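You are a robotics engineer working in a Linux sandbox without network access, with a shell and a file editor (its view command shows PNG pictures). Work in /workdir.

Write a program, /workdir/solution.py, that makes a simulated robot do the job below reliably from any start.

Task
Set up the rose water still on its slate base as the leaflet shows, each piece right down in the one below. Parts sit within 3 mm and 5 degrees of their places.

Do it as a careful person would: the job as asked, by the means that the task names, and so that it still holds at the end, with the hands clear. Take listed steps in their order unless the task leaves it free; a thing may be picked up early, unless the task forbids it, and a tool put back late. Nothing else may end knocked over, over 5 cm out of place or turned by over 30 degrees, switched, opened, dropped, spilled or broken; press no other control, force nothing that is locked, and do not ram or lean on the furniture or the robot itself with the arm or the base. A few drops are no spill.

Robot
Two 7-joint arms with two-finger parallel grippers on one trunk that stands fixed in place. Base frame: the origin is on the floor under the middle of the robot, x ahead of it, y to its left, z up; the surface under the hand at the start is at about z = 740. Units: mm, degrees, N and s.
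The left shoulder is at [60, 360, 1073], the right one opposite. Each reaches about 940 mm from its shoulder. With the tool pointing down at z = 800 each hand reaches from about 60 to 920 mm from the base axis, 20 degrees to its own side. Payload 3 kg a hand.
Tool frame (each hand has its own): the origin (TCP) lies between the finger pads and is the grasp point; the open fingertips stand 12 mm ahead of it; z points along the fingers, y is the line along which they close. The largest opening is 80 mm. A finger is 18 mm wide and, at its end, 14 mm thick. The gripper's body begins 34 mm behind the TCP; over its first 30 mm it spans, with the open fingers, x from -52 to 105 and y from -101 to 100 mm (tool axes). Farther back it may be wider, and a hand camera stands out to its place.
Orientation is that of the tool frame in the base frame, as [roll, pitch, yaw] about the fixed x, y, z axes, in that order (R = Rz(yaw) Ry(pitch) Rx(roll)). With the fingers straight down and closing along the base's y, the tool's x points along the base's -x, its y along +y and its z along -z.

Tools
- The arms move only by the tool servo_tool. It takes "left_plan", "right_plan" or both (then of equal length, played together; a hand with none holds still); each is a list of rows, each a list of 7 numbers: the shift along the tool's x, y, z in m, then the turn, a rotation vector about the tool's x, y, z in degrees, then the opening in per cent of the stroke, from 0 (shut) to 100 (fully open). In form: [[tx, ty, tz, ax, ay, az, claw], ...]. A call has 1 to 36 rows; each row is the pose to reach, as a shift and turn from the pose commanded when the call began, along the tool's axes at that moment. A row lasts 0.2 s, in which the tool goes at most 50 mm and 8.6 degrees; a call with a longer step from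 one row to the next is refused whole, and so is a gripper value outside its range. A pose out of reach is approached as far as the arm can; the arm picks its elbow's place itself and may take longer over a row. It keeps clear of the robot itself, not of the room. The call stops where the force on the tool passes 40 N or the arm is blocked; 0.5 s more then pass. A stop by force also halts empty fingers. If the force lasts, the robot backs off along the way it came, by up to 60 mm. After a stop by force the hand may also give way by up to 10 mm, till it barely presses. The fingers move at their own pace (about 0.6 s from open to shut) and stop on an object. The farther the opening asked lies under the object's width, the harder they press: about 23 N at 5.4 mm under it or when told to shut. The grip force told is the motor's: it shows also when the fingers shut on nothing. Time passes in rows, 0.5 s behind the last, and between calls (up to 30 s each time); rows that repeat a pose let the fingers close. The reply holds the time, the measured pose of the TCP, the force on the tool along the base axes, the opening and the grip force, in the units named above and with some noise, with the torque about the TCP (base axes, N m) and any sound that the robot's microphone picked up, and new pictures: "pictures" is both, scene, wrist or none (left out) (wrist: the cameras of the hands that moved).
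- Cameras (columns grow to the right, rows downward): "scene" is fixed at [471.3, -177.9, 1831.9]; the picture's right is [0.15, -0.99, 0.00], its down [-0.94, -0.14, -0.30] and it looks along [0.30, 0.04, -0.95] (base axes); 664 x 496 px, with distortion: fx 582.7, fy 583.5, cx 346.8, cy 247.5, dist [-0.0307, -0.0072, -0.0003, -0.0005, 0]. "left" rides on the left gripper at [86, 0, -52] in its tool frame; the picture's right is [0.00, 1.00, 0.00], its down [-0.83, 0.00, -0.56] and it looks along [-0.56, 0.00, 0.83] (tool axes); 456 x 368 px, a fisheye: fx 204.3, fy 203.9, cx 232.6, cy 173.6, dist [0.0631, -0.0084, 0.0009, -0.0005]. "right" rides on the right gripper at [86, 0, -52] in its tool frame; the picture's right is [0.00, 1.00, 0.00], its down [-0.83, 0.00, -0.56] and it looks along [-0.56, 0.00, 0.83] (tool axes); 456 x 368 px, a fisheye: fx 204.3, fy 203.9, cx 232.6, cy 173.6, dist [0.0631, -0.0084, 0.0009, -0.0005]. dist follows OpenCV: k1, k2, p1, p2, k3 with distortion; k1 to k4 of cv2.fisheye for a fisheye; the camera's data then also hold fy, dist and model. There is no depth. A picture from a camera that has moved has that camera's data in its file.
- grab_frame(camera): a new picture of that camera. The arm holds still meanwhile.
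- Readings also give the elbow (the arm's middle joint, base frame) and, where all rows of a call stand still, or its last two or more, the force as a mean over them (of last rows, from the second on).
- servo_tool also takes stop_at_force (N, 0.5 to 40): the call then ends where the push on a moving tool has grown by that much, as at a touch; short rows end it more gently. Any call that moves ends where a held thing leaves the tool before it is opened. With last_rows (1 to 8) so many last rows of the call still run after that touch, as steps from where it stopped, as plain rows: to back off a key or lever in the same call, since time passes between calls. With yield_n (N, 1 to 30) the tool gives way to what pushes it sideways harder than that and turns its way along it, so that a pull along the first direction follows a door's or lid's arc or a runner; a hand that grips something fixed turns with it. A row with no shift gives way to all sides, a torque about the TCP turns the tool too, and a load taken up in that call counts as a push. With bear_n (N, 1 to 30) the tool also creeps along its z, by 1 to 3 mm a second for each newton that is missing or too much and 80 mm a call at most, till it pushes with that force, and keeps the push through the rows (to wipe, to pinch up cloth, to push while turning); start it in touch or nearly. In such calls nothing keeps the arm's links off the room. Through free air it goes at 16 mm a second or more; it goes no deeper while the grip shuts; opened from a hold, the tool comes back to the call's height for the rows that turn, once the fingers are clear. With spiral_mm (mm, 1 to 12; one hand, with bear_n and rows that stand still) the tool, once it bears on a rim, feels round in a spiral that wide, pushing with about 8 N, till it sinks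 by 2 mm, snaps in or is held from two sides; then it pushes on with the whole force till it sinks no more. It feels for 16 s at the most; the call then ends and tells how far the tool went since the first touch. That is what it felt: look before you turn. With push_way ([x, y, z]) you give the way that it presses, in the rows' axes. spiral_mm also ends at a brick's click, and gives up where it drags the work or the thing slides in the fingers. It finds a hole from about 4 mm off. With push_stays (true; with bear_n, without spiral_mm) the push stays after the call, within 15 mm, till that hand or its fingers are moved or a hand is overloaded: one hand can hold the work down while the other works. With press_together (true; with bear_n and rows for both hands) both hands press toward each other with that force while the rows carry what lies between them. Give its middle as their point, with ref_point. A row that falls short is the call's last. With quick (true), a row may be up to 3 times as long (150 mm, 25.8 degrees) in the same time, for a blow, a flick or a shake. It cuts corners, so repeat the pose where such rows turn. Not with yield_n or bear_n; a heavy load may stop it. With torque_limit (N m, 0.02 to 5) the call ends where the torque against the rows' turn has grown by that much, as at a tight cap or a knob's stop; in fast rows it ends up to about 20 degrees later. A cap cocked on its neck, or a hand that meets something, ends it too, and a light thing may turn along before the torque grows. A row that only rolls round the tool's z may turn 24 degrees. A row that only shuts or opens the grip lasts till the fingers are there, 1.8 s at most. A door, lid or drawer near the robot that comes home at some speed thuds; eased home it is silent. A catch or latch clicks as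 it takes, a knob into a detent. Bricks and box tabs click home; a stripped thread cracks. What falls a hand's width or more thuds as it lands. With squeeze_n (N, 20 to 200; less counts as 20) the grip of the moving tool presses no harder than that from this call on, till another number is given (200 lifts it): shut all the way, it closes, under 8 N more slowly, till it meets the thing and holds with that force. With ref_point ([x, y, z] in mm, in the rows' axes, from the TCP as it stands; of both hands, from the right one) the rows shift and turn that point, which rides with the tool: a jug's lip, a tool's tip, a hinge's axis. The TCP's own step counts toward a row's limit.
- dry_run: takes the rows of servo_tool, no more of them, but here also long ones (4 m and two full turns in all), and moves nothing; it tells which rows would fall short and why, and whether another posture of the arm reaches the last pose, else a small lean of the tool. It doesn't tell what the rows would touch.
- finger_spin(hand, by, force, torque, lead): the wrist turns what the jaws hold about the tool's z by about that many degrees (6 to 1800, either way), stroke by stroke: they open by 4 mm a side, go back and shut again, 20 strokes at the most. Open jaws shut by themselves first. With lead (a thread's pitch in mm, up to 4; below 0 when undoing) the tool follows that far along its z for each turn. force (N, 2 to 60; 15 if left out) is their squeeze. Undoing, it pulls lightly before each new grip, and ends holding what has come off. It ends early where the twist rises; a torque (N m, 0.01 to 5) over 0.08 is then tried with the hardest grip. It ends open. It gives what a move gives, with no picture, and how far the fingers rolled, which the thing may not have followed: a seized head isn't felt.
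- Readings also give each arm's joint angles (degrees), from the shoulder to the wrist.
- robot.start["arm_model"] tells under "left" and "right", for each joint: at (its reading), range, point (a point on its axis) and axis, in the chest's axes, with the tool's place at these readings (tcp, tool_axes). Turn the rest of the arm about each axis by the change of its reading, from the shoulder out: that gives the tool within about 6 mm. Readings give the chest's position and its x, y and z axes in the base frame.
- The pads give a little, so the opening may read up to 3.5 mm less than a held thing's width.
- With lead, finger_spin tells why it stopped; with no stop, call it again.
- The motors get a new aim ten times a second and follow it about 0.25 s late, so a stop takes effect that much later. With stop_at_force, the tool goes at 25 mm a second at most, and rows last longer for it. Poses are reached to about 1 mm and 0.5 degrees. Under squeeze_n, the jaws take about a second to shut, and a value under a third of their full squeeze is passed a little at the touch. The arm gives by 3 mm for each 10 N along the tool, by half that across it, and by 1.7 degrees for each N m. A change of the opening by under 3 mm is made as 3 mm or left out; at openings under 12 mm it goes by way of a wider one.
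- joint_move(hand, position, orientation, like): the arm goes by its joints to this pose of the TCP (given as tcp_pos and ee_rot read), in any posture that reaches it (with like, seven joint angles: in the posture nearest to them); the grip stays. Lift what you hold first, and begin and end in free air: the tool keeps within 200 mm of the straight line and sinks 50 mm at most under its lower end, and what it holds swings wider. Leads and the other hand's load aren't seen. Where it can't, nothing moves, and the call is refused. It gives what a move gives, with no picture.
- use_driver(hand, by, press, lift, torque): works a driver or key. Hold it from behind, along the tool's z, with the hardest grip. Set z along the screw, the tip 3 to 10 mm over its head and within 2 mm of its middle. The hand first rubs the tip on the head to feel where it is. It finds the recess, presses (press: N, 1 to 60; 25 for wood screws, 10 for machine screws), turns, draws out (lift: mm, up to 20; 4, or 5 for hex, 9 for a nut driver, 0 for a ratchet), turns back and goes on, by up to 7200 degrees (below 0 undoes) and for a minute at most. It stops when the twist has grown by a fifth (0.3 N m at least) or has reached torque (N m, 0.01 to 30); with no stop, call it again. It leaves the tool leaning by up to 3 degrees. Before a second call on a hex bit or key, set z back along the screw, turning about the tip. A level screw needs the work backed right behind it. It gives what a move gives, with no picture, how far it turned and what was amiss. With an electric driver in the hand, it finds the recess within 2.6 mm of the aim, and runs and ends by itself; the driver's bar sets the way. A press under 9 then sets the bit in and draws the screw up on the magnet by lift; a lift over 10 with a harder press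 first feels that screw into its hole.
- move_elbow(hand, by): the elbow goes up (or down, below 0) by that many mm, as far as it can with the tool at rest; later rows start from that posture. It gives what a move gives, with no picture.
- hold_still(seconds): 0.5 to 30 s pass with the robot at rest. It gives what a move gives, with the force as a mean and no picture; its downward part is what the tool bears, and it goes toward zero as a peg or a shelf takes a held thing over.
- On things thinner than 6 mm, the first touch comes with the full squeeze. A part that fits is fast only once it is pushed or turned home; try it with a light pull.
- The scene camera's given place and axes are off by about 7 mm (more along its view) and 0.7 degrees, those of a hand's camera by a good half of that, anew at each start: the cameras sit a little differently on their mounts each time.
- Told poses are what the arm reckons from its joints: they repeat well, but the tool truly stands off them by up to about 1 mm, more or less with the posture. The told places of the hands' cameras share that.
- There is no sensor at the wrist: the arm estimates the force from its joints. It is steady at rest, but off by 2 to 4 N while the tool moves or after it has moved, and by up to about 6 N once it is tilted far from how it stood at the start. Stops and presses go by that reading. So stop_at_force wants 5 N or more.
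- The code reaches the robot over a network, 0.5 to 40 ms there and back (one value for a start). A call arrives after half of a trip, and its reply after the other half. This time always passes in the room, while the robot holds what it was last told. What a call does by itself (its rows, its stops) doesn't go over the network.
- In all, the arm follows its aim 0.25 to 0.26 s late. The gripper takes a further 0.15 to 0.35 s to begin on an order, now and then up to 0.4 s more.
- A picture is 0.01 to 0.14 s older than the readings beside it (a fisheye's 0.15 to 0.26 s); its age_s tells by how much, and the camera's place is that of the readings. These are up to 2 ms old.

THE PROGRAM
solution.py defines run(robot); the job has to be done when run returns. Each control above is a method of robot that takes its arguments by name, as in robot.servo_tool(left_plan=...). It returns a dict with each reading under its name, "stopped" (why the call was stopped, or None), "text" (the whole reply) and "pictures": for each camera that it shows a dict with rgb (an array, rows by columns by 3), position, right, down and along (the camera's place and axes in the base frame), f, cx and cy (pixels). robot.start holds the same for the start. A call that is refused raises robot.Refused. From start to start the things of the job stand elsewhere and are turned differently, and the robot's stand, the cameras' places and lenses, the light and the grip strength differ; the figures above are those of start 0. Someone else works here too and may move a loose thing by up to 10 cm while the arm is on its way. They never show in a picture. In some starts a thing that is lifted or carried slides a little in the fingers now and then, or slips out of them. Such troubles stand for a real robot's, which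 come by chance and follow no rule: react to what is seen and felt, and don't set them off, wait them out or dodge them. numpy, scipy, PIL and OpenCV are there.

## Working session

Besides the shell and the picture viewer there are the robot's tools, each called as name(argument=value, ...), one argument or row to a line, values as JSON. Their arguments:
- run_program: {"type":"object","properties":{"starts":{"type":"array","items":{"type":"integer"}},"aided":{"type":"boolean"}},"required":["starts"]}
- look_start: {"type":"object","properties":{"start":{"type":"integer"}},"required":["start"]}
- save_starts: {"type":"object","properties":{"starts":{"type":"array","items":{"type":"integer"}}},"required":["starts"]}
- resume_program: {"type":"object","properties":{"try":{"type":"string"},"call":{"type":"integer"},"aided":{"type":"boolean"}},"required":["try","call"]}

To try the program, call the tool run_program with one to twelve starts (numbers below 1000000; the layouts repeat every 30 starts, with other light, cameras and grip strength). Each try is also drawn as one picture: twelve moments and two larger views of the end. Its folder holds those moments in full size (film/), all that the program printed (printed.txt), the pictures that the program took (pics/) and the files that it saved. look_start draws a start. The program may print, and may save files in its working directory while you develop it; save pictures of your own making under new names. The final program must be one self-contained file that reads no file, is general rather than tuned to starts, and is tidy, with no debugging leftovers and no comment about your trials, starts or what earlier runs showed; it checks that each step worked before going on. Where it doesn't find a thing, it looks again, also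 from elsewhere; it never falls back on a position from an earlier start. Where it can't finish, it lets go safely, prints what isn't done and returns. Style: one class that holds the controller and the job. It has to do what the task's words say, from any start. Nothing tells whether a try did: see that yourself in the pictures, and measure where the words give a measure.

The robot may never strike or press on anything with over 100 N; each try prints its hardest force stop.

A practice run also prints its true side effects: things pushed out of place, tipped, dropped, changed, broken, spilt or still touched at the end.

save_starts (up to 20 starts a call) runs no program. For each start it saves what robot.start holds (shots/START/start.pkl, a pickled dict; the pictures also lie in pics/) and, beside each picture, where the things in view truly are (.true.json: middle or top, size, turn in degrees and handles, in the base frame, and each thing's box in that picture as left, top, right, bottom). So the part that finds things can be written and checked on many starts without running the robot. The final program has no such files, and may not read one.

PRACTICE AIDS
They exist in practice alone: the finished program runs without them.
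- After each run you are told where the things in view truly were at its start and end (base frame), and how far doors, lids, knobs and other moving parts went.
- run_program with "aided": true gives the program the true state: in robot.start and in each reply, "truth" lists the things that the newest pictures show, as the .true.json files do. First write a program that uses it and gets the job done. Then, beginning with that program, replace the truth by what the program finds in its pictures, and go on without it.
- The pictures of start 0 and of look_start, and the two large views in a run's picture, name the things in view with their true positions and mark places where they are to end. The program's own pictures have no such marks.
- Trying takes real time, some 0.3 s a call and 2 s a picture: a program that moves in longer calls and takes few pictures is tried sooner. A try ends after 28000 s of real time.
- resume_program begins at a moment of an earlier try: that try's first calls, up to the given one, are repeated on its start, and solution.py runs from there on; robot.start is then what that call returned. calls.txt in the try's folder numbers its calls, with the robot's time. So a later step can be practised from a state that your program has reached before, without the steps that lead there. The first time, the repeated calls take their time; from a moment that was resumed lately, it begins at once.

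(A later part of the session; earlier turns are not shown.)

```bash
cd /workdir; cat src/4move.py; sed -n 1,250p src/5job.py
```

```text
    # ---------------------------------------------------------------- moving

    def pose(self, hand):
        return np.array(self.reading[hand + '_tcp_pos'], float), turn('xyz', self.reading[hand + '_ee_rot'])

    def gap(self, hand):
        return self.reading[hand + '_finger_gap']

    def scenery(self):
        return [t for t in self.things.values() if not (self.held and t is self.held.part)]

    def hold(self, hand, part):
        """Ties the part to the tool as both stand now."""
        p, R = self.pose(hand)
        self.held = Record(hand=hand, part=part, p=(part.p - p) @ R, R=R.T @ part.R, gap=self.gap(hand))

    def servo(self, hand, poses, **options):
        """Plays one row for each pose. Returns whether they all ran."""
        while poses:
            p0, R0 = self.pose(hand)
            turns = [Rotation.from_matrix(R0.T @ R).as_rotvec(degrees=True) for _, R in poses[:35]]
            count = next((k for k, t in enumerate(turns) if np.linalg.norm(t) > 150), len(turns))
            rows = [[*map(float, (p - p0) @ R0 / 1000), *map(float, t), self.opening[hand] / .8]
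                    for (p, _), t in zip(poses[:count], turns)]
            self.reading = self.robot.servo_tool(**{hand + '_plan': rows + rows[-1:]}, **options)
            stopped, held, poses = self.reading['stopped'], self.held, poses[count:]
            if held and held.hand == hand:
                p, R = self.pose(hand)
                held.part.p, held.part.R = p + R @ held.p, R @ held.R
                if 'left the tool' in str(stopped) or self.gap(hand) < held.gap - max(4, .3 * held.gap):
                    self.held, self.last_places[held.part.name] = None, self.centre(held.part)
                    raise Moved(f'the {held.part.name} slipped out of the fingers')
            if stopped:
                return False
        return True

    @staticmethod
    def spaced(poses, step):
        """Rows along the poses, at most a step apart."""
        p, R = (np.array(v) for v in zip(*poses))
        turns = Rotation.from_matrix(R)
        effort = np.maximum(np.linalg.norm(np.diff(p, axis=0), axis=1) / step,
                            np.degrees((turns[:-1].inv() * turns[1:]).magnitude()) / min(7, step / 2))
        marks = np.r_[0, np.cumsum(effort + 1e-6)]
        stops = np.linspace(0, marks[-1], int(marks[-1]) + 2)[1:]
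        return list(zip(np.c_[tuple(np.interp(stops, marks, axis) for axis in p.T)],
                        Slerp(marks, turns)(stops).as_matrix()))

    def shift(self, hand, by, step, **options):
        """Moves the tool in a straight line without turning it. Returns whether it got there."""
        p, R = self.pose(hand)
        return self.servo(hand, self.spaced([(p, R), (p + by, R)], step), **options)

    def travel(self, hand, goal, via=None):
        """Goes to the goal, or to the lowest clear place above it. Returns False if there is no way."""
        start, carrying = self.pose(hand), self.held and self.held.hand == hand
        load = self.load_points(self.held.part, start) if carrying else None
        gap = self.gap(hand) if carrying else max(self.gap(hand), self.opening[hand])
        poses = self.route(hand, start, goal, self.headroom(self.scenery()), gap, load, via)
        if poses is None:
            return False
        step = 20 if carrying else 40
        rows = self.spaced([start, poses[0]], step)
        rows = rows + rows[-1:] if poses[0][0][2] > start[0][2] + 2 else []
        if not self.servo(hand, rows + self.spaced(poses if rows else [start] + poses[1:], step)):
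            raise Setback(f'the {hand} arm met something on its way')
        arrived = np.linalg.norm(self.pose(hand)[0] - poses[-1][0]) < 6
        if arrived and not carrying:
            self.straighten(hand)
        return arrived

    def straighten(self, hand):
        """Brings the elbow back over the arm's line where it has wandered; the tool stays in place."""
        joints, (p, R) = self.reading[hand + '_joint angles'], self.pose(hand)
        if abs(joints[2]) > 15 + self.posture(hand, p, R).sideways:
            way = p - HAND_LENGTH * R[:, 2] - self.shoulder[hand]
            like = [np.degrees(np.arctan2(way[1], way[0])), joints[1], 0, joints[3], 0, *joints[5:]]
            try:
                self.reading = self.robot.joint_move(hand=hand, position=p.tolist(), like=list(map(float, like)),
                                                     orientation=self.reading[hand + '_ee_rot'])
            except self.robot.Refused:
                self.reading = self.robot.move_elbow(hand=hand, by=60)

    def go(self, hand, goal, via=None):
        if not self.travel(hand, goal, via):
            raise Setback(f'the {hand} hand found no way')

    def set_jaws(self, hand, opening, **options):
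        self.opening[hand] = min(opening, 80.0)
        self.servo(hand, [self.pose(hand)], **options)

    def facing(self, hand, p, yaw=0.0):
        """An upright tool pose at p, with the yaw counted from the arm's direction."""
        way = np.array(p) - self.shoulder[hand]
        return np.array(p, float), tool_axes(np.degrees(np.arctan2(way[1], way[0])) + yaw)

    def park(self, hand):
        goal = self.facing(hand, PARK[hand])
        p, R = self.pose(hand)
        if np.linalg.norm(p - goal[0]) > 10 and not self.travel(hand, goal):
            p, R = self.pose(hand)
            top = p + UP * max(0, 1050 - p[2]) + (self.shoulder[hand] - p) * (.1, .1, 0)
            upright = tool_axes(self.posture(hand, p, R).yaw)
            self.servo(hand, self.spaced([(p, R), (top, R), (top, upright)], 10), stop_at_force=15)
            self.go(hand, goal)

    def use(self, hand):
        """Clears the other arm out of the way."""
        self.park(OTHER_HAND[hand])

    def look(self, hand):
        picture = self.robot.grab_frame(camera=hand)['pictures'][hand]
        return self.make_view(hand, picture, self.pose(hand), self.gap(hand))

    # ---------------------------------------------------------------- taking stock

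    def survey(self, height=1000):
        """Pictures of the whole table, by each hand from its own side."""
        views = []
        for hand, side in HANDS.items():
            self.use(hand)
            self.opening[hand] = 80.0
            for x, y in SURVEY:
                if self.travel(hand, (np.array([x, side * y, height], float), tool_axes(0))):
                    views.append(self.look(hand))
        return views

    def inspect(self, place, hand=None):
        """Close pictures of a place from three sides, by a given hand or by the nearer one."""
        hand, views = hand or ('left' if place[1] > 0 else 'right'), []
        self.use(hand)
        self.opening[hand] = 80.0
        way = (place - self.shoulder[hand]) * (1, 1, 0)
        p = self.shoulder[hand] + unit(way) * min(np.linalg.norm(way), 770)
        for yaw in (-75, 0, 75):
            if self.travel(hand, self.facing(hand, (*p[:2], TABLE + 160), yaw * HANDS[hand])):
                views.append(self.look(hand))
        return views

    def calibrate(self, hand, views):
        """Measures how the hand's camera sits, from three sides of the slate. Returns the new views."""
        slate = self.things['slate']
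        near = self.inspect(slate.p, hand)
        views = near + self.best_views([v for v in views if v.hand == hand], slate, 2)
        self.fit(views, [slate], [], TURNED, (12, 12, 8, 8, 5), mount=self.mount[hand])
        self.things = self.with_slate(slate.p, slate.R)
        self.fit(views, [self.things[n] for n in ('slate', *RINGS)], [], TURNED, (4, 3, 3, 2, 2),
                 mount=self.mount[hand])
        if self.things['slate'].match < .55:
            raise Setback('the slate was not where it had been seen')
        return near

    def find(self, views, layer, name, stances=None, least=GOOD_MATCH):
        """Enters the thing's best place among the known things, if it is a good one."""
        self.things.pop(name, None)
        for thing in self.search(views, layer, name, list(self.things.values()), stances):
            if thing.match > least:
                self.things[name] = thing
        return self.things.get(name)

    def find_fixtures(self, views):
        """Finds the slate and the leaflets, and with the slate's help calibrates the cameras."""
        layer = self.colour_layers(views)
        self.things, self.table_end = {}, self.find_table_end(layer)
        if not self.find(views, layer, 'slate', least=.15):
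            raise Setback('the slate was not found')
        for k, leaflet in enumerate(self.search(views, layer, 'leaflet', [], keep=4)):
            if k == 0 or (leaflet.match > .5 and abs(leaflet.p[1] - self.things['leaflet'].p[1]) > 450):
                self.things.setdefault('leaflet' if k == 0 else 'other leaflet', leaflet)
        views = views + [view for hand in ('right', 'left') for view in self.calibrate(hand, views)]
        for leaflet in (t for t in self.things.values() if t.name == 'leaflet'):
            self.settle(self.best_views(views, leaflet), leaflet, [], 9)
        return views

    def still_there(self, views, name, least=SURE_MATCH):
        """Tells whether a known thing shows where it stood."""
        if name not in self.things:
            return False
        trial = self.copy(self.things[name])
        self.settle(self.best_views(views, trial), trial, [t for t in self.things.values() if t.name != name], 4)
        self.note('there', trial, self.things[name])
        return trial.match * self.trust(trial, views) > least

    def check_still(self, views, layer):
        """Follows the slate if it was moved, and strikes off the seated parts that are gone."""
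        before = self.things['slate']
        if not self.still_there(views, 'slate'):
            stances = [(TABLE, turn('z', a) @ before.R) for a in range(-80, 81, 5)]
            for slate in self.search(views, layer, 'slate', [], stances):
                if slate.match > GOOD_MATCH:
                    swing = slate.R @ before.R.T
                    for thing in [self.things[name] for name in (*RINGS, *self.seated)]:
                        thing.p, thing.R = slate.p + swing @ (thing.p - before.p), swing @ thing.R
                    self.things['slate'] = slate
        for stack in STACKS:
            for name in (name for name in reversed(stack) if name in self.seated):
                if self.still_there(views, name, least_match(name)):
                    break
                self.seated.remove(name)

    def find_at_seat(self, views, name):
        """Looks for a part that stands in its seat, or askew on it."""
        if not all(seat in RINGS or seat in self.seated for seat in seats_of(name)):
            return False
        target, others = self.seat_pose(name, self.things), [t for t in self.things.values() if t.name != name]
        views = self.best_views(views, target, 4)
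        if name == 'pipe':
            part = self.pipe_pose(views, target, others)
        else:
            trials = [self.thing(name, target.p + share * PARTS[name].depth * UP) for share in (0, .5, 1)]
            part = self.best_pose(views, trials, others, 4)
        self.note('atseat', part, target)
        if part.match > SURE_MATCH:
            self.things[name] = target if self.agree(part, target, 3, 3) else part
            self.things[name].match = part.match
        return part.match > SURE_MATCH

    def find_block(self, views, layer):
        cooler = self.things.get('coil cooler')
        if not cooler or abs(cooler.p[2] - TABLE - COOLER_IN_BLOCK) > 1:
            return self.find(views, layer, 'cooler block')
        trials = [self.thing('cooler block', (*cooler.p[:2], TABLE), turn('z', a)) for a in range(0, 90, 10)]
        for trial in trials:
            self.fit(self.best_views(views, trial), [trial], [cooler], (1, 1, 0, 0, 0, 10))
        self.things['cooler block'] = max(trials, key=lambda t: t.match)
        return self.things['cooler block']

    def find_loose_things(self, views, layer):
        """Looks for all that is neither seated nor still where it stood. Returns the names of these."""
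        lost = {name: self.things.get(name) for name in FINDING_ORDER
                if name not in self.seated and not self.still_there(views, name)}
        self.things = {name: thing for name, thing in self.things.items() if name not in lost}
        for name, before in lost.items():
            if name == 'cooler block':
                found = self.find_block(views, layer)
            elif name in self.pressed_home and self.find_at_seat(views, name):
                continue
            else:
                found = self.find(views, layer, name, least=.2 if name == 'rose' else GOOD_MATCH)
            if found and name == 'pipe':
                self.things['pipe rest'] = self.thing('pipe rest', found.p - PIPE_IN_REST * UP, found.R)
            if before and not found and name not in PARTS:
                self.things[name] = before
            if found:
                self.note('found', found)
        return list(lost)

    def find_fallen(self, views, layer, name):
        """Looks closely for a part that does not clearly stand upright, in all ways that it can lie."""
        standing = self.things.pop(name, None)
        if standing and standing.match > SURE_MATCH + .05:
            self.things[name] = standing
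            return
        others, looked, found = list(self.things.values()), [], []
        guesses = self.search_fallen(views, layer, name, others) + ([standing] if standing else [])
        places = [self.centre(t) for t in sorted(guesses, key=lambda t: -t.match) if t.match > FAINT_MATCH]
        places.insert(1, self.last_places.get(name))
        for place in places:
            if place is not None and all(np.linalg.norm((place - other)[:2]) > 60 for other in looked):
                looked.append(place)
                near = self.inspect(place) or views
                found += self.search_fallen(near, self.colour_layers(near), name, others, place)
                for trial in found[-3:]: self.note('close', trial)
                if any(t.match > SURE_MATCH + .05 for t in found):
                    break
        best = max(found, key=lambda t: t.match, default=None)
        if best and best.match > GOOD_MATCH:
            self.things[name] = best
            self.note('fallen', best)

    def take_stock(self, attempt):
        """Looks over the table and finds everything on it."""
        for hand in HANDS if attempt else ():
            self.park(hand)
        views = self.survey(1000 - 45 * (attempt % 3))
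        if not self.calibrated:
            views = self.find_fixtures(views)
            self.calibrated = True
        layer = self.colour_layers(views)
        self.check_still(views, layer)
        for name in self.find_loose_things(views, layer):
            if attempt and name in RESTING_TILTS:
                self.find_fallen(views, layer, name)
        missing = [name for name in PARTS if name not in self.things]
        if missing:
            raise Setback('not found: ' + ', '.join(missing))

    # ---------------------------------------------------------------- handling

    def agree(self, thing, other, distance, tilt):
        """Tells whether two poses of a thing lie within so many mm and degrees."""
        return (np.linalg.norm(self.centre(thing) - self.centre(other)) < distance
                and thing.R[:, 2] @ other.R[:, 2] > np.cos(np.radians(tilt)))

    def reach_for(self, plan):
        """Brings the open fingers round the part, after a look from above. Returns that view."""
        hand, part, tool, planned = plan.hand, plan.part, plan.take, self.copy(plan.part)
        self.use(hand)
        self.opening[hand] = plan.width + FINGER_PLAY
        self.go(hand, tool)
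        view = self.look(hand)
        self.settle([view], part, self.scenery(), 8)
        self.note('hover', part, planned)
        if part.match < GOOD_MATCH:
            part.p, part.R = planned.p, planned.R
            self.misses.append(planned)
            raise Moved(f'the {part.name} is not where it was')
        swing = part.R @ planned.R.T
        p, R = part.p + swing @ (tool[0] - planned.p), swing @ tool[1]
        above = np.r_[p[:2], self.pose(hand)[0][2]]
        rows = self.spaced([self.pose(hand), (above, R)], 8) + self.spaced([(above, R), (p, R)], 4)
        if not self.servo(hand, rows, stop_at_force=8) and np.linalg.norm(self.pose(hand)[0] - p) > 2:
            if not self.shift(hand, p - self.pose(hand)[0], 1.5, stop_at_force=8):
                self.shift(hand, 60 * UP, 10)
                raise Setback(f'the hand met something on its way down to the {part.name}')
        return view

    def take(self, plan):
        """Grips the part with the tool pose planned for it, and measures how it sits in the fingers."""
        hand, part = plan.hand, plan.part
        point = (plan.take[0] - part.p) @ part.R
        views = [self.reach_for(plan), self.look(hand)]
        trial = self.copy(part)
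        self.settle(views[1:], trial, [t for t in self.scenery() if t is not part], 6)
        self.note('low', trial, part)
        if trial.match < FAINT_MATCH:
            self.shift(hand, 60 * UP, 10)
            raise Moved(f'the {part.name} was gone when the fingers came down')
        planned = self.copy(part)
        if is_upright(part):
            self.fit(views, [part], self.scenery(), STANDING, (6, 5, 4, 3, 2, 2),
                     mount=self.mount[hand], mount_slack=MOUNT_PLACE)
        self.set_jaws(hand, 0, squeeze_n=GRIPS[part.name].squeeze)
        p, R = self.pose(hand)
        part.p = part.p + R[:, 1] * ((p - part.p - part.R @ point) @ R[:, 1])
        self.fit([self.look(hand)], [part], self.scenery(), GRIPPED, (4, 3, 2, 2), frame=(p, R))
        self.note('grip', part, planned)
        if abs(self.gap(hand) - plan.width + 1) > 4:
            self.set_jaws(hand, plan.width + FINGER_PLAY + 6)
            self.shift(hand, 60 * UP, 10)
            raise Setback(f'the fingers did not close on the {part.name}')
        self.hold(hand, part)
        self.origin = self.copy(part), self.pose(hand)

    def let_go(self, hand):
        width, self.held = self.gap(hand), None
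        self.set_jaws(hand, width + FINGER_PLAY + 1)
        self.shift(hand, 50 * UP, 10)

    def measure_load(self, views):
        """Measures how the part sits in the fingers now; it may have slid down or tipped in them."""
        hand, part = self.held.hand, self.held.part
        (p, R), (taken, (p0, R0)) = self.pose(hand), self.origin
        gripped = self.thing(part.name, p + R @ R0.T @ (taken.p - p0), R @ R0.T @ taken.R)
        least, best = PIPE_MATCH - .1 if part.name == 'pipe' else least_match(part.name), None
        for tilt in (0, 7, -7, 15, -15, 25, -25):
            swing = spin(tilt * R[:, 1])
            trials = [self.thing(part.name, p + swing @ (gripped.p - p) - drop * UP, swing @ gripped.R)
                      for drop in range(0, 25, 3)]
            for trial in trials if part.name == 'pipe' else ():
                self.slide(views[-1:], trial, [], 12, 1.5, trial.R.T[:1])
            for trial in trials + [self.copy(part)] * (tilt == 0):
                self.fit(views, [trial], [], IN_HAND, (5, 3, 2, 2), frame=(p, R))
                change = min(np.linalg.norm(self.centre(trial) - self.centre(t)) + angle_between(trial.R, t.R)
```

```bash
cd /workdir; sed -n 251,500p src/5job.py; cat src/9run.py dev/tail.py
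```

```text
                             for t in (gripped, part))
                trial.cost = .004 * change - trial.match
                best = cheapest([best, trial])
            if -best.cost > least + .12:
                break
        self.note('load', best, part)
        if -best.cost > least - .02:
            part.p, part.R = best.p, best.R
            self.hold(hand, part)

    def measure_seat(self, name, views):
        """Measures the piece, or for the pipe the two pieces, that the part goes into."""
        for seat in (self.things[n] for n in seats_of(name)):
            trial = self.copy(seat)
            self.settle(views, trial, [t for t in self.things.values() if t is not seat], 4)
            self.note('seat', trial, seat)
            if trial.match < least_match(seat.name):
                raise Moved(f'the {seat.name} is not where it was')
            seat.p = trial.p

    def post_watcher(self, hand, thing):
        """Sets the hand where its camera sees the thing's flat side."""
        middle, way = self.centre(thing), self.centre(thing) - self.shoulder[hand]
        yaws = [np.degrees(np.arctan2(way[1], way[0])) - HANDS[hand] * a for a in (0, 20, 40)]
        for yaw in sorted(yaws, key=lambda a: max(.6, abs(turn('z', a)[:, 0] @ thing.R[:, 0]))):
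            self.opening[hand] = 80.0
            if self.travel(hand, (middle - 290 * turn('z', yaw)[:, 0] + 50 * UP, tool_axes(yaw, 24))):
                return
        raise Setback(f'the {hand} hand found no place to watch from')

    def watch(self, hand):
        """A picture by the watching hand, lined up with the parts of the still as they were measured."""
        view, still = self.look(hand), [self.things[name] for name in PARTS if name in self.seated]
        view.mount = view.mount.copy()
        self.fit([view], still[2:], still, FIXED, (4, 3, 2, 2), mount=view.mount)
        self.note('watch %s' % (view.mount - self.mount[hand]).round(1))
        return view

    def tool_for(self, target, lift):
        """The tool pose that holds the load in line with the target, so far above it."""
        part, (p, R) = self.held.part, self.pose(self.held.hand)
        if part.shape.round:
            swing = np.degrees(np.cross(part.R[:, 2], target.R[:, 2]))
        else:
            swing = Rotation.from_matrix(target.R @ part.R.T).as_rotvec(degrees=True)
        swing = spin(swing * (np.linalg.norm(swing) > .5))
        return target.p + lift * UP + swing @ (p - part.p), swing @ R

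    def bring(self, target, lift):
        hand = self.held.hand
        goal = self.tool_for(target, lift)
        over = np.r_[goal[0][:2], max(goal[0][2], self.pose(hand)[0][2])], goal[1]
        self.servo(hand, self.spaced([self.pose(hand), over], 8) + self.spaced([over, goal], 4), stop_at_force=8)

    def press_down(self, target, force=6):
        """Lowers the load till it bears on something. Returns how far it then stands above the target."""
        part = self.held.part
        self.shift(self.held.hand, target.p - 6 * UP - part.p, 1, stop_at_force=force)
        return part.p[2] - target.p[2]

    def insert(self, plan, via):
        """Carries the held part to its seat and sets it right down in it."""
        hand, part, tool = plan.hand, plan.part, plan.put
        name, depth, side_views = part.name, PARTS[part.name].depth, []
        across = 62 * tool[1][:, 1] * (1, 1, 0)
        for side in sorted((across, -across), key=lambda way: way @ (tool[0] - (via or plan.take)[0])):
            if self.travel(hand, (tool[0] + side + (depth + 30) * UP, tool[1]), via):
                side_views.append(self.look(hand))
                via = None
        self.go(hand, (tool[0] + (depth + 24) * UP, tool[1]))
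        if name == 'pipe':
            self.post_watcher(OTHER_HAND[hand], part)
        for nudge in NUDGES:
            views = [self.look(hand)]
            if name == 'pipe':
                self.measure_seat(name, side_views + views)
                self.measure_load(views + [self.watch(OTHER_HAND[hand])])
            else:
                self.measure_load(views)
                self.measure_seat(name, side_views + views)
            target = self.seat_pose(name, self.things)
            target.p += turn('z', bearing(-tool[1][:, 0])) @ (*nudge, 0)
            self.bring(target, depth + 5)
            short = self.press_down(target)
            self.note('press', part, target)
            if 1.5 < short and abs(short - depth) > 2:
                short = self.press_down(target, 10)
                self.note('press2', part, target)
            if name == 'pipe' and short < 3.5:
                self.measure_load([self.look(hand), self.watch(OTHER_HAND[hand])])
                short = np.linalg.norm(part.p - target.p) if self.agree(part, target, 3.5, 3) else depth / 2
            if short < -4:
                raise Setback(f'the {name} met no seat')
            if short < min(3.5, depth / 2):
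                self.pressed_home.append(name)
                return
            self.shift(hand, max(8, depth + 14 - short) * UP, 4)
        raise Setback(f'the {name} did not go into its seat')

    def sits_right(self, part, hand):
        """Tells whether a part that was let go stands upright where it was pressed home."""
        views, others = [self.look(hand)], [t for t in self.scenery() if t is not part]
        target, trial = self.seat_pose(part.name, self.things), self.copy(part)
        if part.name == 'pipe':
            views.append(self.watch(OTHER_HAND[hand]))
            trial = self.pipe_pose(views, part, others)
        else:
            self.fit(views, [trial], others, LOOSE, (6, 4, 3, 2, 2))
        self.note('placed', trial, target)
        ray = unit(self.centre(target) - views[-1].p)
        trial.p -= ray * np.clip((self.centre(trial) - self.centre(target)) @ ray, -4, 4)
        part.p, part.R = np.r_[part.p[:2], target.p[2]], target.R
        doubt = 1 + .5 * (self.pressed_home.count(part.name) - 1)
        return trial.match > least_match(part.name) and self.agree(trial, target, 3.5 * doubt, 4.5 * doubt)

    @contextmanager
    def trying(self, hand, tool):
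        """Makes later plans shun a hold with which the enclosed steps fail."""
        try:
            yield
        except Moved:
            raise
        except Setback:
            self.failed_holds[hand].append(tool)
            raise

    def transfer(self, plan):
        """Takes a part and puts it in its seat or, if the plan has a target, on the table there."""
        hand, part, via = plan.hand, plan.part, self.plan_via(plan)
        swing = plan.put[1] @ plan.take[1].T
        released = self.thing(part.name, plan.put[0] + swing @ (part.p - plan.take[0]), swing @ part.R)
        self.note('plan', part, plan)
        with self.trying(hand, plan.take):
            self.take(plan)
            self.seated.discard(part.name)
            self.shift(hand, 16 * UP, 4)
        with self.trying(hand, plan.put):
            if plan.target:
                self.go(hand, (plan.put[0] + 24 * UP, plan.put[1]), via)
                self.set_down(released)
                part.p, part.R = plan.target.p, plan.target.R
                return
            self.insert(plan, via)
        self.let_go(hand)
        if not self.sits_right(part, hand):
            del self.things[part.name]
            self.last_places[part.name] = self.centre(part)
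            raise Setback(f'the {part.name} does not sit right')
        self.seated.add(part.name)

    def set_down(self, place):
        """Lets the held part down at a place close below it."""
        hand, part = self.held.hand, self.held.part
        if part.shape.round:
            self.measure_load([self.look(hand)])
        self.bring(place, 16)
        if self.press_down(place) > 3:
            self.press_down(place, 10)
        self.let_go(hand)
        part.p[2], part.R = place.p[2], place.R
        self.last_places[part.name] = self.centre(part)

    def shift_slate(self, plan):
        """Draws the slate a little nearer by its large ring."""
        hand = plan.hand
        self.take(plan)
        self.held, start = None, self.pose(hand)
        goal = start[0] + plan.put[0] - plan.take[0], plan.put[1]
        self.servo(hand, self.spaced([start, goal], 3), stop_at_force=25)
        self.let_go(hand)
        view, trials = self.look(hand), []
        ring = plan.target.p + plan.target.R @ RINGS['large ring']
        for angle in range(-24, 25, 3):
            R = turn('z', angle) @ self.things['slate'].R
            trials.append(self.thing('slate', ring - R @ RINGS['large ring'], R))
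            self.settle([view], trials[-1], [], 8)
        slate = max(trials, key=lambda t: t.match)
        self.note('shift', slate, plan.target)
        self.things = self.with_slate(slate.p, slate.R)

    # ---------------------------------------------------------------- the job

    def remaining(self):
        return [name for name in PARTS if name not in self.seated]

    def make_ready(self, name):
        """Moves things till the part can go straight to its seat. Returns the plan for that."""
        for _ in range(9):
            plan = self.plan_next(name)
            if not plan:
                break
            if not plan.target:
                return plan
            self.transfer(plan)
        self.misses.append(self.things[name])
        raise Setback(f'no way was found to move the {name}')

    def build(self):
        if not self.seated and not self.slate_shifted:
            plan = self.plan_slate_shift()
            if plan:
                self.slate_shifted = True
                self.shift_slate(plan)
        for name in self.remaining()[1:]:
            plan = self.plan_part(name)
            if plan and plan.target:
                self.transfer(plan)
        for _ in range(2 * len(PARTS)):
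            if not self.remaining():
                return
            name = self.remaining()[0]
            plan = self.make_ready(name)
            if name == self.remaining()[0]:
                self.transfer(plan)
        raise Setback('the parts keep getting in each other\'s way')

    def free_hands(self):
        """Puts a held part back where it came from, and opens fingers that have lost theirs."""
        if self.held:
            place, (p, R) = self.origin
            if self.held.part.name == 'pipe':
                self.use(self.held.hand)
            self.go(self.held.hand, (p + 40 * UP, R))
            self.set_down(place)
        for hand in HANDS:
            if self.opening[hand] == 0:
                self.shift(hand, 30 * UP, 10)
                self.opening[hand] = 80.0

    def run(self):
        for attempt in range(14):
            try:
                self.free_hands()
                self.take_stock(attempt)
                self.build()
                break
            except (Setback, self.robot.Refused) as setback:
                print(f'Setback: {setback}.')
                self.note(str(setback))
        try:
            self.free_hands()
            for hand in HANDS:
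                self.park(hand)
        except (Setback, self.robot.Refused) as setback:
            print(f'Setback: {setback}.')
        print('remaining', self.remaining())

    def note(self, *a):
        pass
def run(robot):
    StillBuilder(robot).run()
import pickle as _pk, time as _tm
_TN={'tea light':'tea light','stove sleeve':'stove sleeve','boiler':'copper boiler','petal column':'petal column','onion head':'onion head','bottle':'rose water bottle','coil cooler':'coil cooler','pipe':'swan neck pipe'}
class _Rec:
    def __init__(s,robot):
        s._r=robot; s.start=robot.start; s.Refused=robot.Refused; s.f=open('rec.pkl','wb'); s.log=open('log.txt','w'); _pk.dump(dict(robot.start),s.f); s.n=0; s.pics=0
    def __getattr__(s,name):
        def call(**kw):
            r=getattr(s._r,name)(**kw); s.n+=1; s.pics+=name=='grab_frame'
            _pk.dump((name,kw,dict(r)),s.f); s.f.flush()
            if r.get('stopped') and 'as much as was asked' not in r['stopped']: print('   call',s.n,str(r['stopped'])[:150],file=s.log,flush=True)
            return r
        return call
class _Dbg(StillBuilder):
    def note(s,tag,a=None,b=None):
        if a is None: print('%3d/%2d %4.0fs !! %s'%(s.robot.n,s.robot.pics,s.reading['time_s'],tag),file=s.robot.log,flush=True); return
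        if tag=='plan' and not hasattr(s,'_w'): s._w=1; _pk.dump(({k:(t.name,t.p,t.R) for k,t in s.things.items()},s.table_end),open('world.pkl','wb'))
        r=s.robot; f=lambda v:'['+' '.join('%.1f'%x for x in v)+']'
        if tag=='plan':
            R=b.take[1]; line='%s %s lean %.0f cost %.1f yaw %.0f->%.0f %s'%(f(a.p),b.hand,np.degrees(np.arccos(min(1,-R[2,2])))*(1 if R[2,0]<0 else -1),b.cost,s.posture(b.hand,*b.take).yaw,s.posture(b.hand,*b.put).yaw,f(b.target.p) if b.target else '')
        elif b is None: line='%s m%.2f axis %s'%(f(a.p),a.match,f(a.R[:,2]*57.3))
        else:
            d=Rotation.from_matrix(a.R@b.R.T).as_rotvec(degrees=True) if not a.shape.round else np.degrees(np.cross(b.R[:,2],a.R[:,2]))
            line='d%s r%s m%.2f n%d'%(f(a.p-b.p),f(d),a.match,getattr(a,'seen',0))
            if tag in('placed','grip'): line+=' at'+f(a.p)
            if tag=='grip': line+=' gap %.1f %.1f F %.0f %.0f'%(s.gap('left'),s.gap('right'),s.reading['left_gripper_force'],s.reading['right_gripper_force'])
            if tag.startswith('press') and not s.reading['stopped']: line+=' NOSTOP'
        print('%3d/%2d %4.0fs %-6s %-6s %s'%(r.n,r.pics,s.reading['time_s'],a.name[:6],tag,line),file=r.log,flush=True)
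def run(robot):
    t=_tm.process_time(); r=_Rec(robot); b=_Dbg(r)
    try: b.run()
    finally: print('cpu %.0f'%(_tm.process_time()-t),{h:m.round(2).tolist() for h,m in b.mount.items()},file=r.log,flush=True)
```

```bash
cd /workdir; for f in dev/ed.py dev/sm.py dev/st.py dev/res.py dev/mkdrop.sh dev/slips.py; do echo "## $f"; cat $f; done; ls dev; ls runs | tail -30; df -h /workdir | tail -1
```

```text
## dev/ed.py
def sub(f,a,b):
    f='/workdir/'+f; s=open(f).read(); assert s.count(a)==1,(f,a,s.count(a)); open(f,'w').write(s.replace(a,b))
def cut(f,a,b,new):
    """replace from marker a up to (not including) marker b"""
    f='/workdir/'+f; s=open(f).read(); assert s.count(a)==1,(f,a,s.count(a)); i=s.index(a); j=s.index(b,i+1) if b else len(s); open(f,'w').write(s[:i]+new+s[j:])
H,I,S,P,M,J=['src/%s.py'%n for n in ('0head','1init','2see','3plan','4move','5job')]
## dev/sm.py
# brief summary of run logs: sm.py prefix [starts]
import sys,glob,re,numpy as np
for d in sorted(glob.glob('/workdir/runs/%s_start*'%sys.argv[1]),key=lambda d:int(d.split('start')[1])):
    st=d.split('start')[1]
    if len(sys.argv)>2 and st not in sys.argv[2:]: continue
    print('==',st)
    for l in open(d+'/log.txt'):
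        l=l.rstrip(); m=re.match(r' *\d+/ *\d+ +\d+s (.{6}) (\w+) +d\[(.*?)\] r\[(.*?)\] m(\S+)',l)
        show='fallen' in l or ' close ' in l or '!!' in l and 'watch' not in l or 'call' in l
        if m:
            tag=m[2]; D=np.array(m[3].split(),float); R=np.array(m[4].split(),float); q=float(m[5])
            show=(q<.42 and 'stove' not in m[1] and tag not in('there','press','press2','grip')) or q<.3 and tag not in('there','press')
            if tag=='load': show|=np.linalg.norm(D)>2.5 or np.linalg.norm(R)>2
            if tag=='press': show|=abs(D[2])>1.8 or 'NOSTOP' in l
            if tag in('press2','atseat'): show=True
            if tag in('hover','grip','seat','placed','shift'): show|=np.linalg.norm(D)>3.5 or np.linalg.norm(R)>3
        m=re.search(r'plan .* cost (\S+) yaw \S+ (.*)',l)
        if m: show=float(m[1])>6 or bool(m[2].strip())
        if show: print(l[:150])
## dev/st.py
from rep import *
import os
def st(run,n):
    """state of a dev run at a call (cached), on the current code"""
    d='/workdir/runs/'+run; f='/tmp/st_%s_%d.pkl'%(run,n)
    if not os.path.exists(f):
        code=open(d+'/solution.py').read(); ns={}; cwd=os.getcwd(); os.chdir('/tmp'); exec(code,ns)
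        r=Rep(d,n); r.pics=0; r.log=open('/dev/null','w'); b=ns['_Dbg'](r); ns['print']=lambda *a,**k:None
        try: b.run()
        except Stop: pass
        os.chdir(cwd)
        pickle.dump(dict(mount={h:m.tolist() for h,m in b.mount.items()},table_end=float(b.table_end),seated=list(b.seated),opening=b.opening,shoulder={h:m.tolist() for h,m in b.shoulder.items()},
          things={k:(t.name,t.p.tolist(),t.R.tolist()) for k,t in b.things.items()},pressed=b.pressed_home,shifted=b.slate_shifted),open(f,'wb'))
    S=pickle.load(open(f,'rb')); s=new(); s.mount={h:np.array(m) for h,m in S['mount'].items()}; s.shoulder={h:np.array(m) for h,m in S['shoulder'].items()}
    s.table_end=S['table_end']; s.seated=set(S['seated']); s.pressed_home=S['pressed']; s.things={k:s.thing(a,p,np.array(R)) for k,(a,p,R) in S['things'].items()}
    s.rec=load(d); s.note=lambda *a:None
    return s
def views(s,a,b): return [rview(s,n) for n in range(a,b+1) if s.rec[n][0]=='grab_frame']
def top(s,f='/tmp/a.png',extra=None):
    h=s.height_map(s.things.values()); im=cv2.applyColorMap(np.uint8(np.clip(h-740,0,255)),cv2.COLORMAP_TURBO); im[h<=740]=255
    if extra is not None: im[s.map_cells(extra)]=0
    cv2.imwrite(f,im[::-1,::-1])
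## dev/res.py
# res.py RUN CALL [extra code]: dev solution that goes on from the state of a run at a call
from rep import *
import os
d='/workdir/runs/'+sys.argv[1]; n=int(sys.argv[2]); f='/tmp/st_%s_%d.pkl'%(sys.argv[1],n)
if not os.path.exists(f):
    code=open(d+'/solution.py').read(); ns={}; os.chdir('/tmp'); exec(code,ns)
    r=Rep(d,n); r.pics=0; r.log=open('/dev/null','w'); b=ns['_Dbg'](r)
    try: b.run()
    except Stop: pass
    st=dict(mount={h:m.tolist() for h,m in b.mount.items()},table_end=float(b.table_end),seated=list(b.seated),opening=b.opening,shoulder={h:m.tolist() for h,m in b.shoulder.items()},
      things={k:(t.name,t.p.tolist(),t.R.tolist()) for k,t in b.things.items()},pressed=b.pressed_home,shifted=b.slate_shifted)
    pickle.dump(st,open(f,'wb'))
st=pickle.load(open(f,'rb')); st['opening']={h:float(v) for h,v in st['opening'].items()}
os.system('/workdir/mk.sh')
open('/workdir/solution.py','a').write('''
_ST=%r
class _Res(_Dbg):
    def __init__(s,robot):
        robot.start=dict(robot.start); robot.start.setdefault('chest position',[0,0,1073]); robot.start.setdefault('arm_model',{h:{'point':[[0,0,0]]} for h in HANDS})
        super().__init__(robot); s.mount={h:np.array(m) for h,m in _ST['mount'].items()}; s.shoulder={h:np.array(m) for h,m in _ST['shoulder'].items()}
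        s.table_end=_ST['table_end']; s.seated=set(_ST['seated']); s.opening=_ST['opening']; s.pressed_home=_ST['pressed']; s.slate_shifted=_ST['shifted']; s.calibrated=True
        s.things={k:s.thing(n,p,np.array(R)) for k,(n,p,R) in _ST['things'].items()}; s._first=True
    def take_stock(s,a):
        if s._first: s._first=False
        else: super().take_stock(a)
_Dbg=_Res
%s
'''%(st,sys.argv[3] if len(sys.argv)>3 else ''))
## dev/mkdrop.sh
#!/bin/bash
# mkdrop.sh "{probabilities}" seed
cd /workdir; ./mk.sh; python3 -c "
import sys; open('solution.py','a').write(open('dev/drop.py').read()%(sys.argv[1],int(sys.argv[2])))" "$1" "$2"
## dev/slips.py
# readings round each slip
from rep import *
import re
for d in sorted(glob.glob('/workdir/runs/01[4-9]_start*')+glob.glob('/workdir/runs/02*_start*')):
    if len(sys.argv)>1 and d.split('/')[-1]<sys.argv[1]: continue
    txt=open(d+'/log.txt').read()
    S=re.findall(r'(\d+)/ *\d+ +\d+s !! the (.*) slipped',txt)
    if S: rec=load(d)
    for n,name in S:
        n=int(n); h='left' if 'left_plan' in rec[n][1] else 'right'
        g=int(re.findall(r'(\d+)/.*%s +grip'%name[:6],txt[:txt.index('%d/'%n)])[-1])
        print(d[-11:],name,'grip at',np.array(rec[g-1][2][h+'_tcp_pos']),'gap %.1f'%rec[g-1][2][h+'_finger_gap'])
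        for k in range(max(g+1,n-1),n+1):
            r=rec[k][2]
            if rec[k][0]=='servo_tool': print('    ',k,'t+%.1f'%(r['time_s']-rec[g-1][2]['time_s']),np.array(r[h+'_tcp_pos']),'gap',r[h+'_finger_gap'],'rows',len(rec[k][1][h+'_plan']),str(r['stopped'])[:24],re.findall(r'(?:sound|heard)[^\n]*',r['text'])[:1])
a1.py
a2.py
a3.py
a4.py
a5.py
a6.py
a7.py
a8.py
base.py
c9.pkl
chk.py
corr.pkl
d1.py
d2.py
d3.py
d4.py
d5.py
d6.py
d7.py
d8.py
d9.py
drop.py
e1.py
e2.py
e3.py
ed.py
fit.py
geo.py
kin.py
mc.py
mkdrop.sh
mont.py
off.py
p1.py
p2.py
rep.py
res.py
slips.py
sm.py
st.py
t1.py
t2.py
t3.py
t4.py
t5.py
t6.py
t7.py
tail.py
014_start3
014_start4
014_start5
014_start6
014_start9
015_start11
015_start12
015_start13
015_start8
016_start8
017_start8
018_start0
018_start14
018_start15
018_start16
018_start17
018_start18
018_start19
018_start4
019_start0
020_start20
020_start21
020_start22
020_start23
021_start20
021_start21
021_start22
021_start23
021_start24
021_start26
/dev/vda        252G  4.7G   77G   6% /
```

```bash
cd /workdir; cat runs/021_start26/log.txt | grep -v -e found -e there | cut -c1-150
```

```text
 34/14   51s tea li plan   [654.4 71.4 740.0] right lean 0 cost 3.2 yaw 120->120 
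 39/15   74s tea li hover  d[0.8 -0.3 0.0] r[0.0 0.0 -0.0] m0.78 n82
 41/16   81s tea li low    d[-1.2 1.0 0.0] r[0.0 0.0 0.0] m0.78 n83
 43/17   83s tea li grip   d[-0.1 -0.1 0.0] r[-0.0 -0.0 -0.0] m0.66 n46 at[655.1 71.0 740.0] gap 80.0 36.5 F 0 20
 48/19   90s tea li load   d[-0.6 0.9 -0.6] r[0.2 0.1 0.0] m0.70 n46
 48/19   90s small  seat   d[0.9 0.0 -0.0] r[-0.0 -0.0 -0.0] m0.79 n158
 50/19   95s tea li press  d[0.0 0.8 3.6] r[0.2 0.1 -0.0] m0.66 n46
 52/20   96s tea li load   d[-0.2 0.1 -0.5] r[-0.0 -0.0 -0.0] m0.73 n46
 52/20   96s small  seat   d[-0.1 0.4 0.0] r[-0.0 -0.0 -0.0] m0.73 n136
 54/20  102s tea li press  d[-0.2 0.7 -0.7] r[0.2 0.1 -0.0] m0.66 n46
 57/21  105s tea li placed d[0.1 -0.0 -0.5] r[0.1 -0.1 0.0] m0.93 n59 at[785.9 -56.5 755.5]
 57/21  105s stove  plan   [602.5 150.5 740.0] right lean 6 cost 0.2 yaw 36->36 
 59/22  110s stove  hover  d[-0.7 0.7 -0.0] r[-0.0 -0.0 0.0] m0.76 n234
 61/23  117s stove  low    d[0.3 -0.2 0.0] r[-0.0 -0.0 -0.0] m0.74 n147
 63/24  119s stove  grip   d[-0.1 0.1 0.0] r[-0.0 -0.0 -0.0] m0.69 n114 at[601.8 151.2 740.0] gap 80.0 58.3 F 0 28
 70/27  128s stove  load   d[0.3 0.2 0.2] r[0.2 -0.5 0.0] m0.67 n115
 70/27  128s small  seat   d[0.6 -0.3 0.0] r[0.0 0.0 0.0] m0.76 n212
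 72/27  134s stove  press  d[-0.1 0.2 0.1] r[0.1 -0.0 0.0] m0.69 n114
 75/28  137s stove  placed d[-0.4 -0.0 -0.1] r[0.0 -0.0 0.0] m0.61 n205 at[786.0 -56.8 755.9]
 75/28  137s boiler plan   [656.0 262.1 740.0] left lean 18 cost 1.7 yaw -12->-24 
 79/29  146s boiler hover  d[0.1 -1.7 0.0] r[0.0 -0.0 -0.0] m0.63 n212
 81/30  150s boiler low    d[1.8 -1.4 0.0] r[-0.0 0.0 0.0] m0.41 n233
 83/31  152s boiler grip   d[-1.1 0.3 0.1] r[-0.0 0.0 -0.0] m0.46 n183 at[655.0 260.7 740.1] gap 58.3 73.4 F 33 0
 90/34  163s boiler load   d[0.5 -0.5 -0.0] r[-0.0 0.1 0.0] m0.57 n187
 90/34  163s stove  seat   d[-1.3 -0.2 -0.0] r[-0.0 -0.0 0.0] m0.41 n395
 92/34  169s boiler press  d[-0.2 0.0 0.3] r[0.2 0.0 -0.0] m0.46 n183
 95/35  173s boiler placed d[-0.8 0.3 -0.4] r[0.7 0.1 -0.0] m0.65 n212 at[784.2 -56.5 792.6]
 95/35  173s petal  plan   [796.8 229.2 740.0] left lean 18 cost 1.7 yaw -12->-24 
 97/36  176s petal  hover  d[-2.0 -0.1 -0.0] r[-0.0 -0.0 0.0] m0.65 n305
 99/37  182s petal  low    d[-0.2 -1.9 -0.0] r[0.0 -0.0 0.0] m0.46 n161
101/38  184s petal  grip   d[0.3 -1.4 0.0] r[-0.0 0.0 -0.0] m0.25 n154 at[795.0 227.7 740.0] gap 58.0 73.4 F 28 0
108/41  195s petal  load   d[5.8 -2.9 0.5] r[-3.1 -7.0 0.0] m0.34 n144
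108/41  195s boiler seat   d[-0.7 -0.8 -0.0] r[0.0 -0.0 0.0] m0.62 n549
110/41  202s petal  press  d[0.3 0.3 -0.2] r[-0.1 0.1 0.0] m0.25 n154
113/42  205s petal  placed d[0.7 -2.1 0.1] r[0.1 -0.8 0.0] m0.68 n293 at[784.8 -59.6 875.1]
113/42  205s onion  plan   [616.3 383.1 740.0] left lean 18 cost 2.2 yaw 0->-24 
115/43  210s onion  hover  d[-0.1 -2.4 0.0] r[0.0 -0.0 0.0] m0.66 n170
117/44  215s onion  low    d[0.2 -0.2 0.0] r[0.0 -0.0 0.0] m0.63 n191
119/45  217s onion  grip   d[-0.4 -0.4 0.0] r[-0.1 -0.0 -0.0] m0.37 n150 at[615.8 380.4 740.0] gap 16.2 73.4 F 31 0
126/48  230s onion  load   d[1.0 -1.5 -2.4] r[-0.6 -0.3 -0.0] m0.55 n150
126/48  230s petal  seat   d[-0.5 -1.8 -0.0] r[0.0 -0.0 0.0] m0.55 n681
128/48  236s onion  press  d[0.5 -0.4 0.2] r[-0.5 -0.3 0.0] m0.37 n150
131/49  240s onion  placed d[-0.8 -0.2 -0.3] r[0.2 -0.0 0.0] m0.65 n161 at[783.2 -59.3 920.7]
131/49  240s bottle plan   [642.0 -9.4 740.0] left lean 6 cost 0.2 yaw -48->-48 
133/50  242s bottle hover  d[-1.5 0.2 0.0] r[0.0 -0.0 0.0] m0.64 n191
135/51  248s bottle low    d[-0.1 0.0 -0.0] r[0.0 -0.0 0.0] m0.70 n160
137/52  249s bottle grip   d[0.1 0.1 0.0] r[-0.0 0.0 0.0] m0.34 n123 at[640.6 -9.2 740.0] gap 52.8 73.4 F 28 0
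144/55  258s bottle load   d[4.0 -4.7 -0.1] r[-5.0 -4.4 0.0] m0.42 n126
144/55  258s large  seat   d[-0.7 1.1 -0.0] r[0.0 -0.0 -0.0] m0.75 n340
146/55  264s bottle press  d[0.5 -0.3 13.3] r[-0.1 0.0 0.0] m0.34 n123
148/56  265s bottle load   d[-0.6 0.4 -0.1] r[0.2 0.2 -0.0] m0.43 n126
148/56  265s large  seat   d[-0.2 0.1 -0.0] r[0.0 -0.0 -0.0] m0.76 n325
150/56  270s bottle press  d[0.5 -0.2 12.7] r[0.1 0.2 -0.0] m0.34 n123
152/57  271s bottle load   d[-2.8 3.0 -3.9] r[4.7 4.3 -0.0] m0.47 n138
152/57  271s large  seat   d[0.1 0.0 -0.0] r[0.0 -0.0 -0.0] m0.79 n318
154/57  277s bottle press  d[1.0 -1.0 9.9] r[-0.2 -0.1 0.0] m0.34 n123
155/57  279s bottle press2 d[0.5 -0.7 9.9] r[-0.1 -0.0 0.0] m0.34 n123
157/58  281s bottle load   d[0.5 -0.4 1.6] r[-0.3 -0.4 0.0] m0.39 n133
157/58  281s large  seat   d[-0.1 -0.1 -0.0] r[0.0 -0.0 -0.0] m0.79 n329
159/58  286s bottle press  d[1.2 -0.6 9.7] r[0.1 -0.1 0.0] m0.34 n123
160/58  289s bottle press2 d[1.8 -1.0 9.0] r[-0.2 -0.6 0.0] m0.34 n123
162/59  291s bottle load   d[0.5 -0.9 -0.4] r[-0.3 -0.2 -0.0] m0.46 n139
162/59  291s large  seat   d[0.0 0.1 -0.0] r[0.0 0.0 -0.0] m0.77 n336
164/59  296s bottle press  d[0.6 0.2 11.1] r[-0.0 -0.1 0.0] m0.34 n123
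166/60  297s bottle load   d[-0.0 0.0 0.3] r[-0.1 -0.1 -0.0] m0.49 n139
166/60  297s large  seat   d[0.1 -0.0 -0.0] r[0.0 -0.0 -0.0] m0.79 n328
168/60  302s bottle press  d[-0.0 -0.1 11.5] r[-0.2 -0.2 0.0] m0.34 n123
170/61  303s bottle load   d[0.1 -0.2 0.2] r[-0.1 -0.1 -0.0] m0.50 n139
170/61  303s large  seat   d[-0.0 -0.1 -0.0] r[0.0 0.0 -0.0] m0.78 n325
172/61  308s bottle press  d[-0.5 -0.5 12.0] r[-0.4 -0.1 0.0] m0.34 n123
174/62  310s bottle load   d[-0.1 0.1 -0.0] r[0.1 -0.0 0.0] m0.51 n139
174/62  310s large  seat   d[0.0 0.0 0.0] r[0.0 0.0 -0.0] m0.78 n318
176/62  315s bottle press  d[1.3 -0.8 8.5] r[-0.3 -0.3 0.0] m0.34 n123
177/62  318s bottle press2 d[-0.1 0.5 0.2] r[-0.5 -0.5 0.0] m0.34 n123
180/63  322s bottle placed d[0.4 -0.3 0.6] r[-0.4 -1.0 0.0] m0.63 n191 at[778.0 64.1 756.6]
180/63  322s coil c plan   [853.0 -208.2 740.0] right lean 12 cost 5.4 yaw -35->59 
184/64  331s coil c hover  d[-1.1 2.5 -0.0] r[-0.0 -0.0 0.0] m0.60 n254
186/65  336s coil c low    d[0.4 -0.5 -0.0] r[-0.0 -0.0 -0.0] m0.66 n217
188/66  337s coil c grip   d[0.3 -0.5 -0.0] r[-0.0 -0.0 -0.0] m0.60 n190 at[852.3 -206.2 740.0] gap 67.6 52.5 F 0 28
193/68  348s coil c load   d[0.4 0.4 0.0] r[0.1 -0.2 0.0] m0.77 n193
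193/68  348s bottle seat   d[-0.0 1.4 0.0] r[0.0 -0.0 0.0] m0.73 n356
195/68  356s coil c press  d[0.5 0.1 0.2] r[-0.0 -0.0 0.0] m0.60 n190
198/69  359s coil c placed d[0.4 -0.7 -0.0] r[0.0 -0.3 0.0] m0.76 n263 at[779.7 63.5 824.7]
198/69  359s pipe   plan   [757.3 -236.5 752.0] right lean -11 cost 2.6 yaw -69->99 
200/70  364s pipe   hover  d[-1.0 1.7 0.0] r[-0.0 0.0 -0.3] m0.73 n189
202/71  369s pipe   low    d[1.5 -3.9 0.0] r[0.0 -0.0 -0.4] m0.64 n172
204/72  370s pipe   grip   d[0.9 0.3 -0.2] r[-0.0 0.0 -0.1] m0.28 n85 at[757.2 -234.4 751.8] gap 67.6 7.5 F 0 41
211/74  385s onion  seat   d[0.1 0.5 0.0] r[-0.0 -0.0 0.0] m0.60 n289
211/74  385s coil c seat   d[0.2 -1.3 -0.0] r[0.0 -0.0 0.0] m0.56 n516
212/75  385s !! watch [-0.3  0.  -3.1  0.  -0.  -0.3]
212/75  385s pipe   load   d[-0.1 -0.1 -0.5] r[0.4 -0.0 -0.1] m0.55 n333
214/75  395s pipe   press  d[0.3 0.7 -1.0] r[0.4 0.0 0.2] m0.28 n85
216/77  395s !! watch [-0.3 -0.6 -4.4 -0.1 -0.  -0.1]
216/77  395s pipe   load   d[-0.1 0.5 0.6] r[0.4 -0.1 0.1] m0.48 n331
220/79  400s !! watch [-0.3 -0.1 -4.3 -0.  -0.  -0.1]
220/79  400s pipe   placed d[0.3 -0.3 1.4] r[0.5 0.2 0.7] m0.84 n393 at[782.6 1.7 917.6]
cpu 32 {'left': [-4.04, 0.02, 7.49, -0.15, 0.5, 0.12], 'right': [-2.17, 2.09, -4.94, -0.22, -0.13, -0.33]}
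```

```bash
cd /workdir; cat dev/rep.py; cat dev/drop.py; cat dev/d9.py | head -40
```

```text
from off import *
class Stop(Exception): pass
def load(d):
    f=open(d+'/rec.pkl','rb'); out=[]
    while True:
        try: out.append(pickle.load(f))
        except EOFError: return out
class Rep:
    class Refused(Exception): pass
    def __init__(s,d,stop=10**9):
        s.rec=load(d); s.start=s.rec[0]; s.n=0; s.stop=stop
    def __getattr__(s,name):
        def call(**kw):
            if s.n>=s.stop or s.n+1>=len(s.rec): raise Stop()
            s.n+=1; nm,k,r=s.rec[s.n]
            if nm!=name: print('diverged at',s.n,nm,name); raise Stop()
            return r
        return call
def state(d,stop):
    """state of the run's own code at a call, moved onto the current class"""
    ns={}; code=open(d+'/solution.py').read(); exec(code[:code.index('import pickle as _pk')],ns)
    r=Rep(d,stop); b=ns['StillBuilder'](r)
    try: b.run()
    except Stop: pass
    s=new()
    for k in ('mount','table_end','seated','reading','opening','shoulder'): setattr(s,k,getattr(b,k))
    s.things={k:s.thing(t.name,t.p,t.R) for k,t in b.things.items()}
    s.held=b.held
    if s.held: s.held.part=s.things[s.held.part.name]
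    s.rec=r.rec
    return s
def rview(s,n):
    nm,kw,g=s.rec[n]; h=kw['camera']
    while n>0 and s.rec[n][0]=='grab_frame': n-=1
    r=s.rec[n][2] if n else s.rec[0]
    return s.make_view(h,g['pictures'][h],(np.array(r[h+'_tcp_pos']),turn('xyz',r[h+'_ee_rot'])),r[h+'_finger_gap'])
import re as _re
_P=%s
class _Drop(_Dbg):
    """opens the jaws at a random moment of a carry"""
    def take(s,plan):
        super().take(plan); n=plan.part.name
        if not hasattr(s,'_rng'): s._rng=np.random.default_rng(int(abs(s.things['slate'].p[1])/8)+%d); s._done=set()
        s._left=None
        if n in _P and n not in s._done and s._rng.random()<_P[n]: s._left=int(s._rng.integers(7,24))
        s._done.add(n)
    def servo(s,hand,poses,**o):
        if s.held and s.held.hand==hand and getattr(s,'_left',None) is not None and not o:
            if len(poses)<s._left: s._left-=len(poses)+2; s._left=max(s._left,1)
            else:
                poses=poses[:s._left+2][:34]; s._left=None; p0,R0=s.pose(hand); held=s.held
                rows=[[*map(float,(p-p0)@R0/1000),*map(float,Rotation.from_matrix(R0.T@R).as_rotvec(degrees=True)),0.] for p,R in poses]
                for r in rows[-3:]: r[6]=(held.gap+5)/.8
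                s.reading=s.robot.servo_tool(**{hand+'_plan':rows}); p,R=s.pose(hand); held.part.p,held.part.R=p+R@held.p,R@held.R
                s.held=None; s.last_places[held.part.name]=s.centre(held.part); s._lost=held.part.name
                raise Moved('test drop of the %%s at %%s'%%(held.part.name,held.part.p.round()))
        return super().servo(hand,poses,**o)
    def look(s,hand):
        r=s.robot.grab_frame(camera=hand)
        for t in r.get('truth') or []:
            if t['name']==_TN.get(getattr(s,'_lost',None)): s.note('truth %%s %%s tilt %%s'%%(t['name'],t['centre'],t['tilt'])); s._lost=None
        return s.make_view(hand,r['pictures'][hand],s.pose(hand),s.gap(hand))
_Dbg=_Drop
from st import *
s=st('018_start16',143)
for k,t in s.things.items(): print(k,t.p,'%.0f'%bearing(t.R[:,0]))
part=s.things['onion head']; maps=s.obstacle_maps(part,list(s.things.values()))
G=[g for g in s.part_grasps[part.name] if g.lean<45]
for h in HANDS:
    p,R,c,y=s.holds(h,part,G,maps); p,R,c0,y=s.holds(h,part,G,[])
    print(h,np.isfinite(c).sum(),c.min(),np.isfinite(c0).sum())
```

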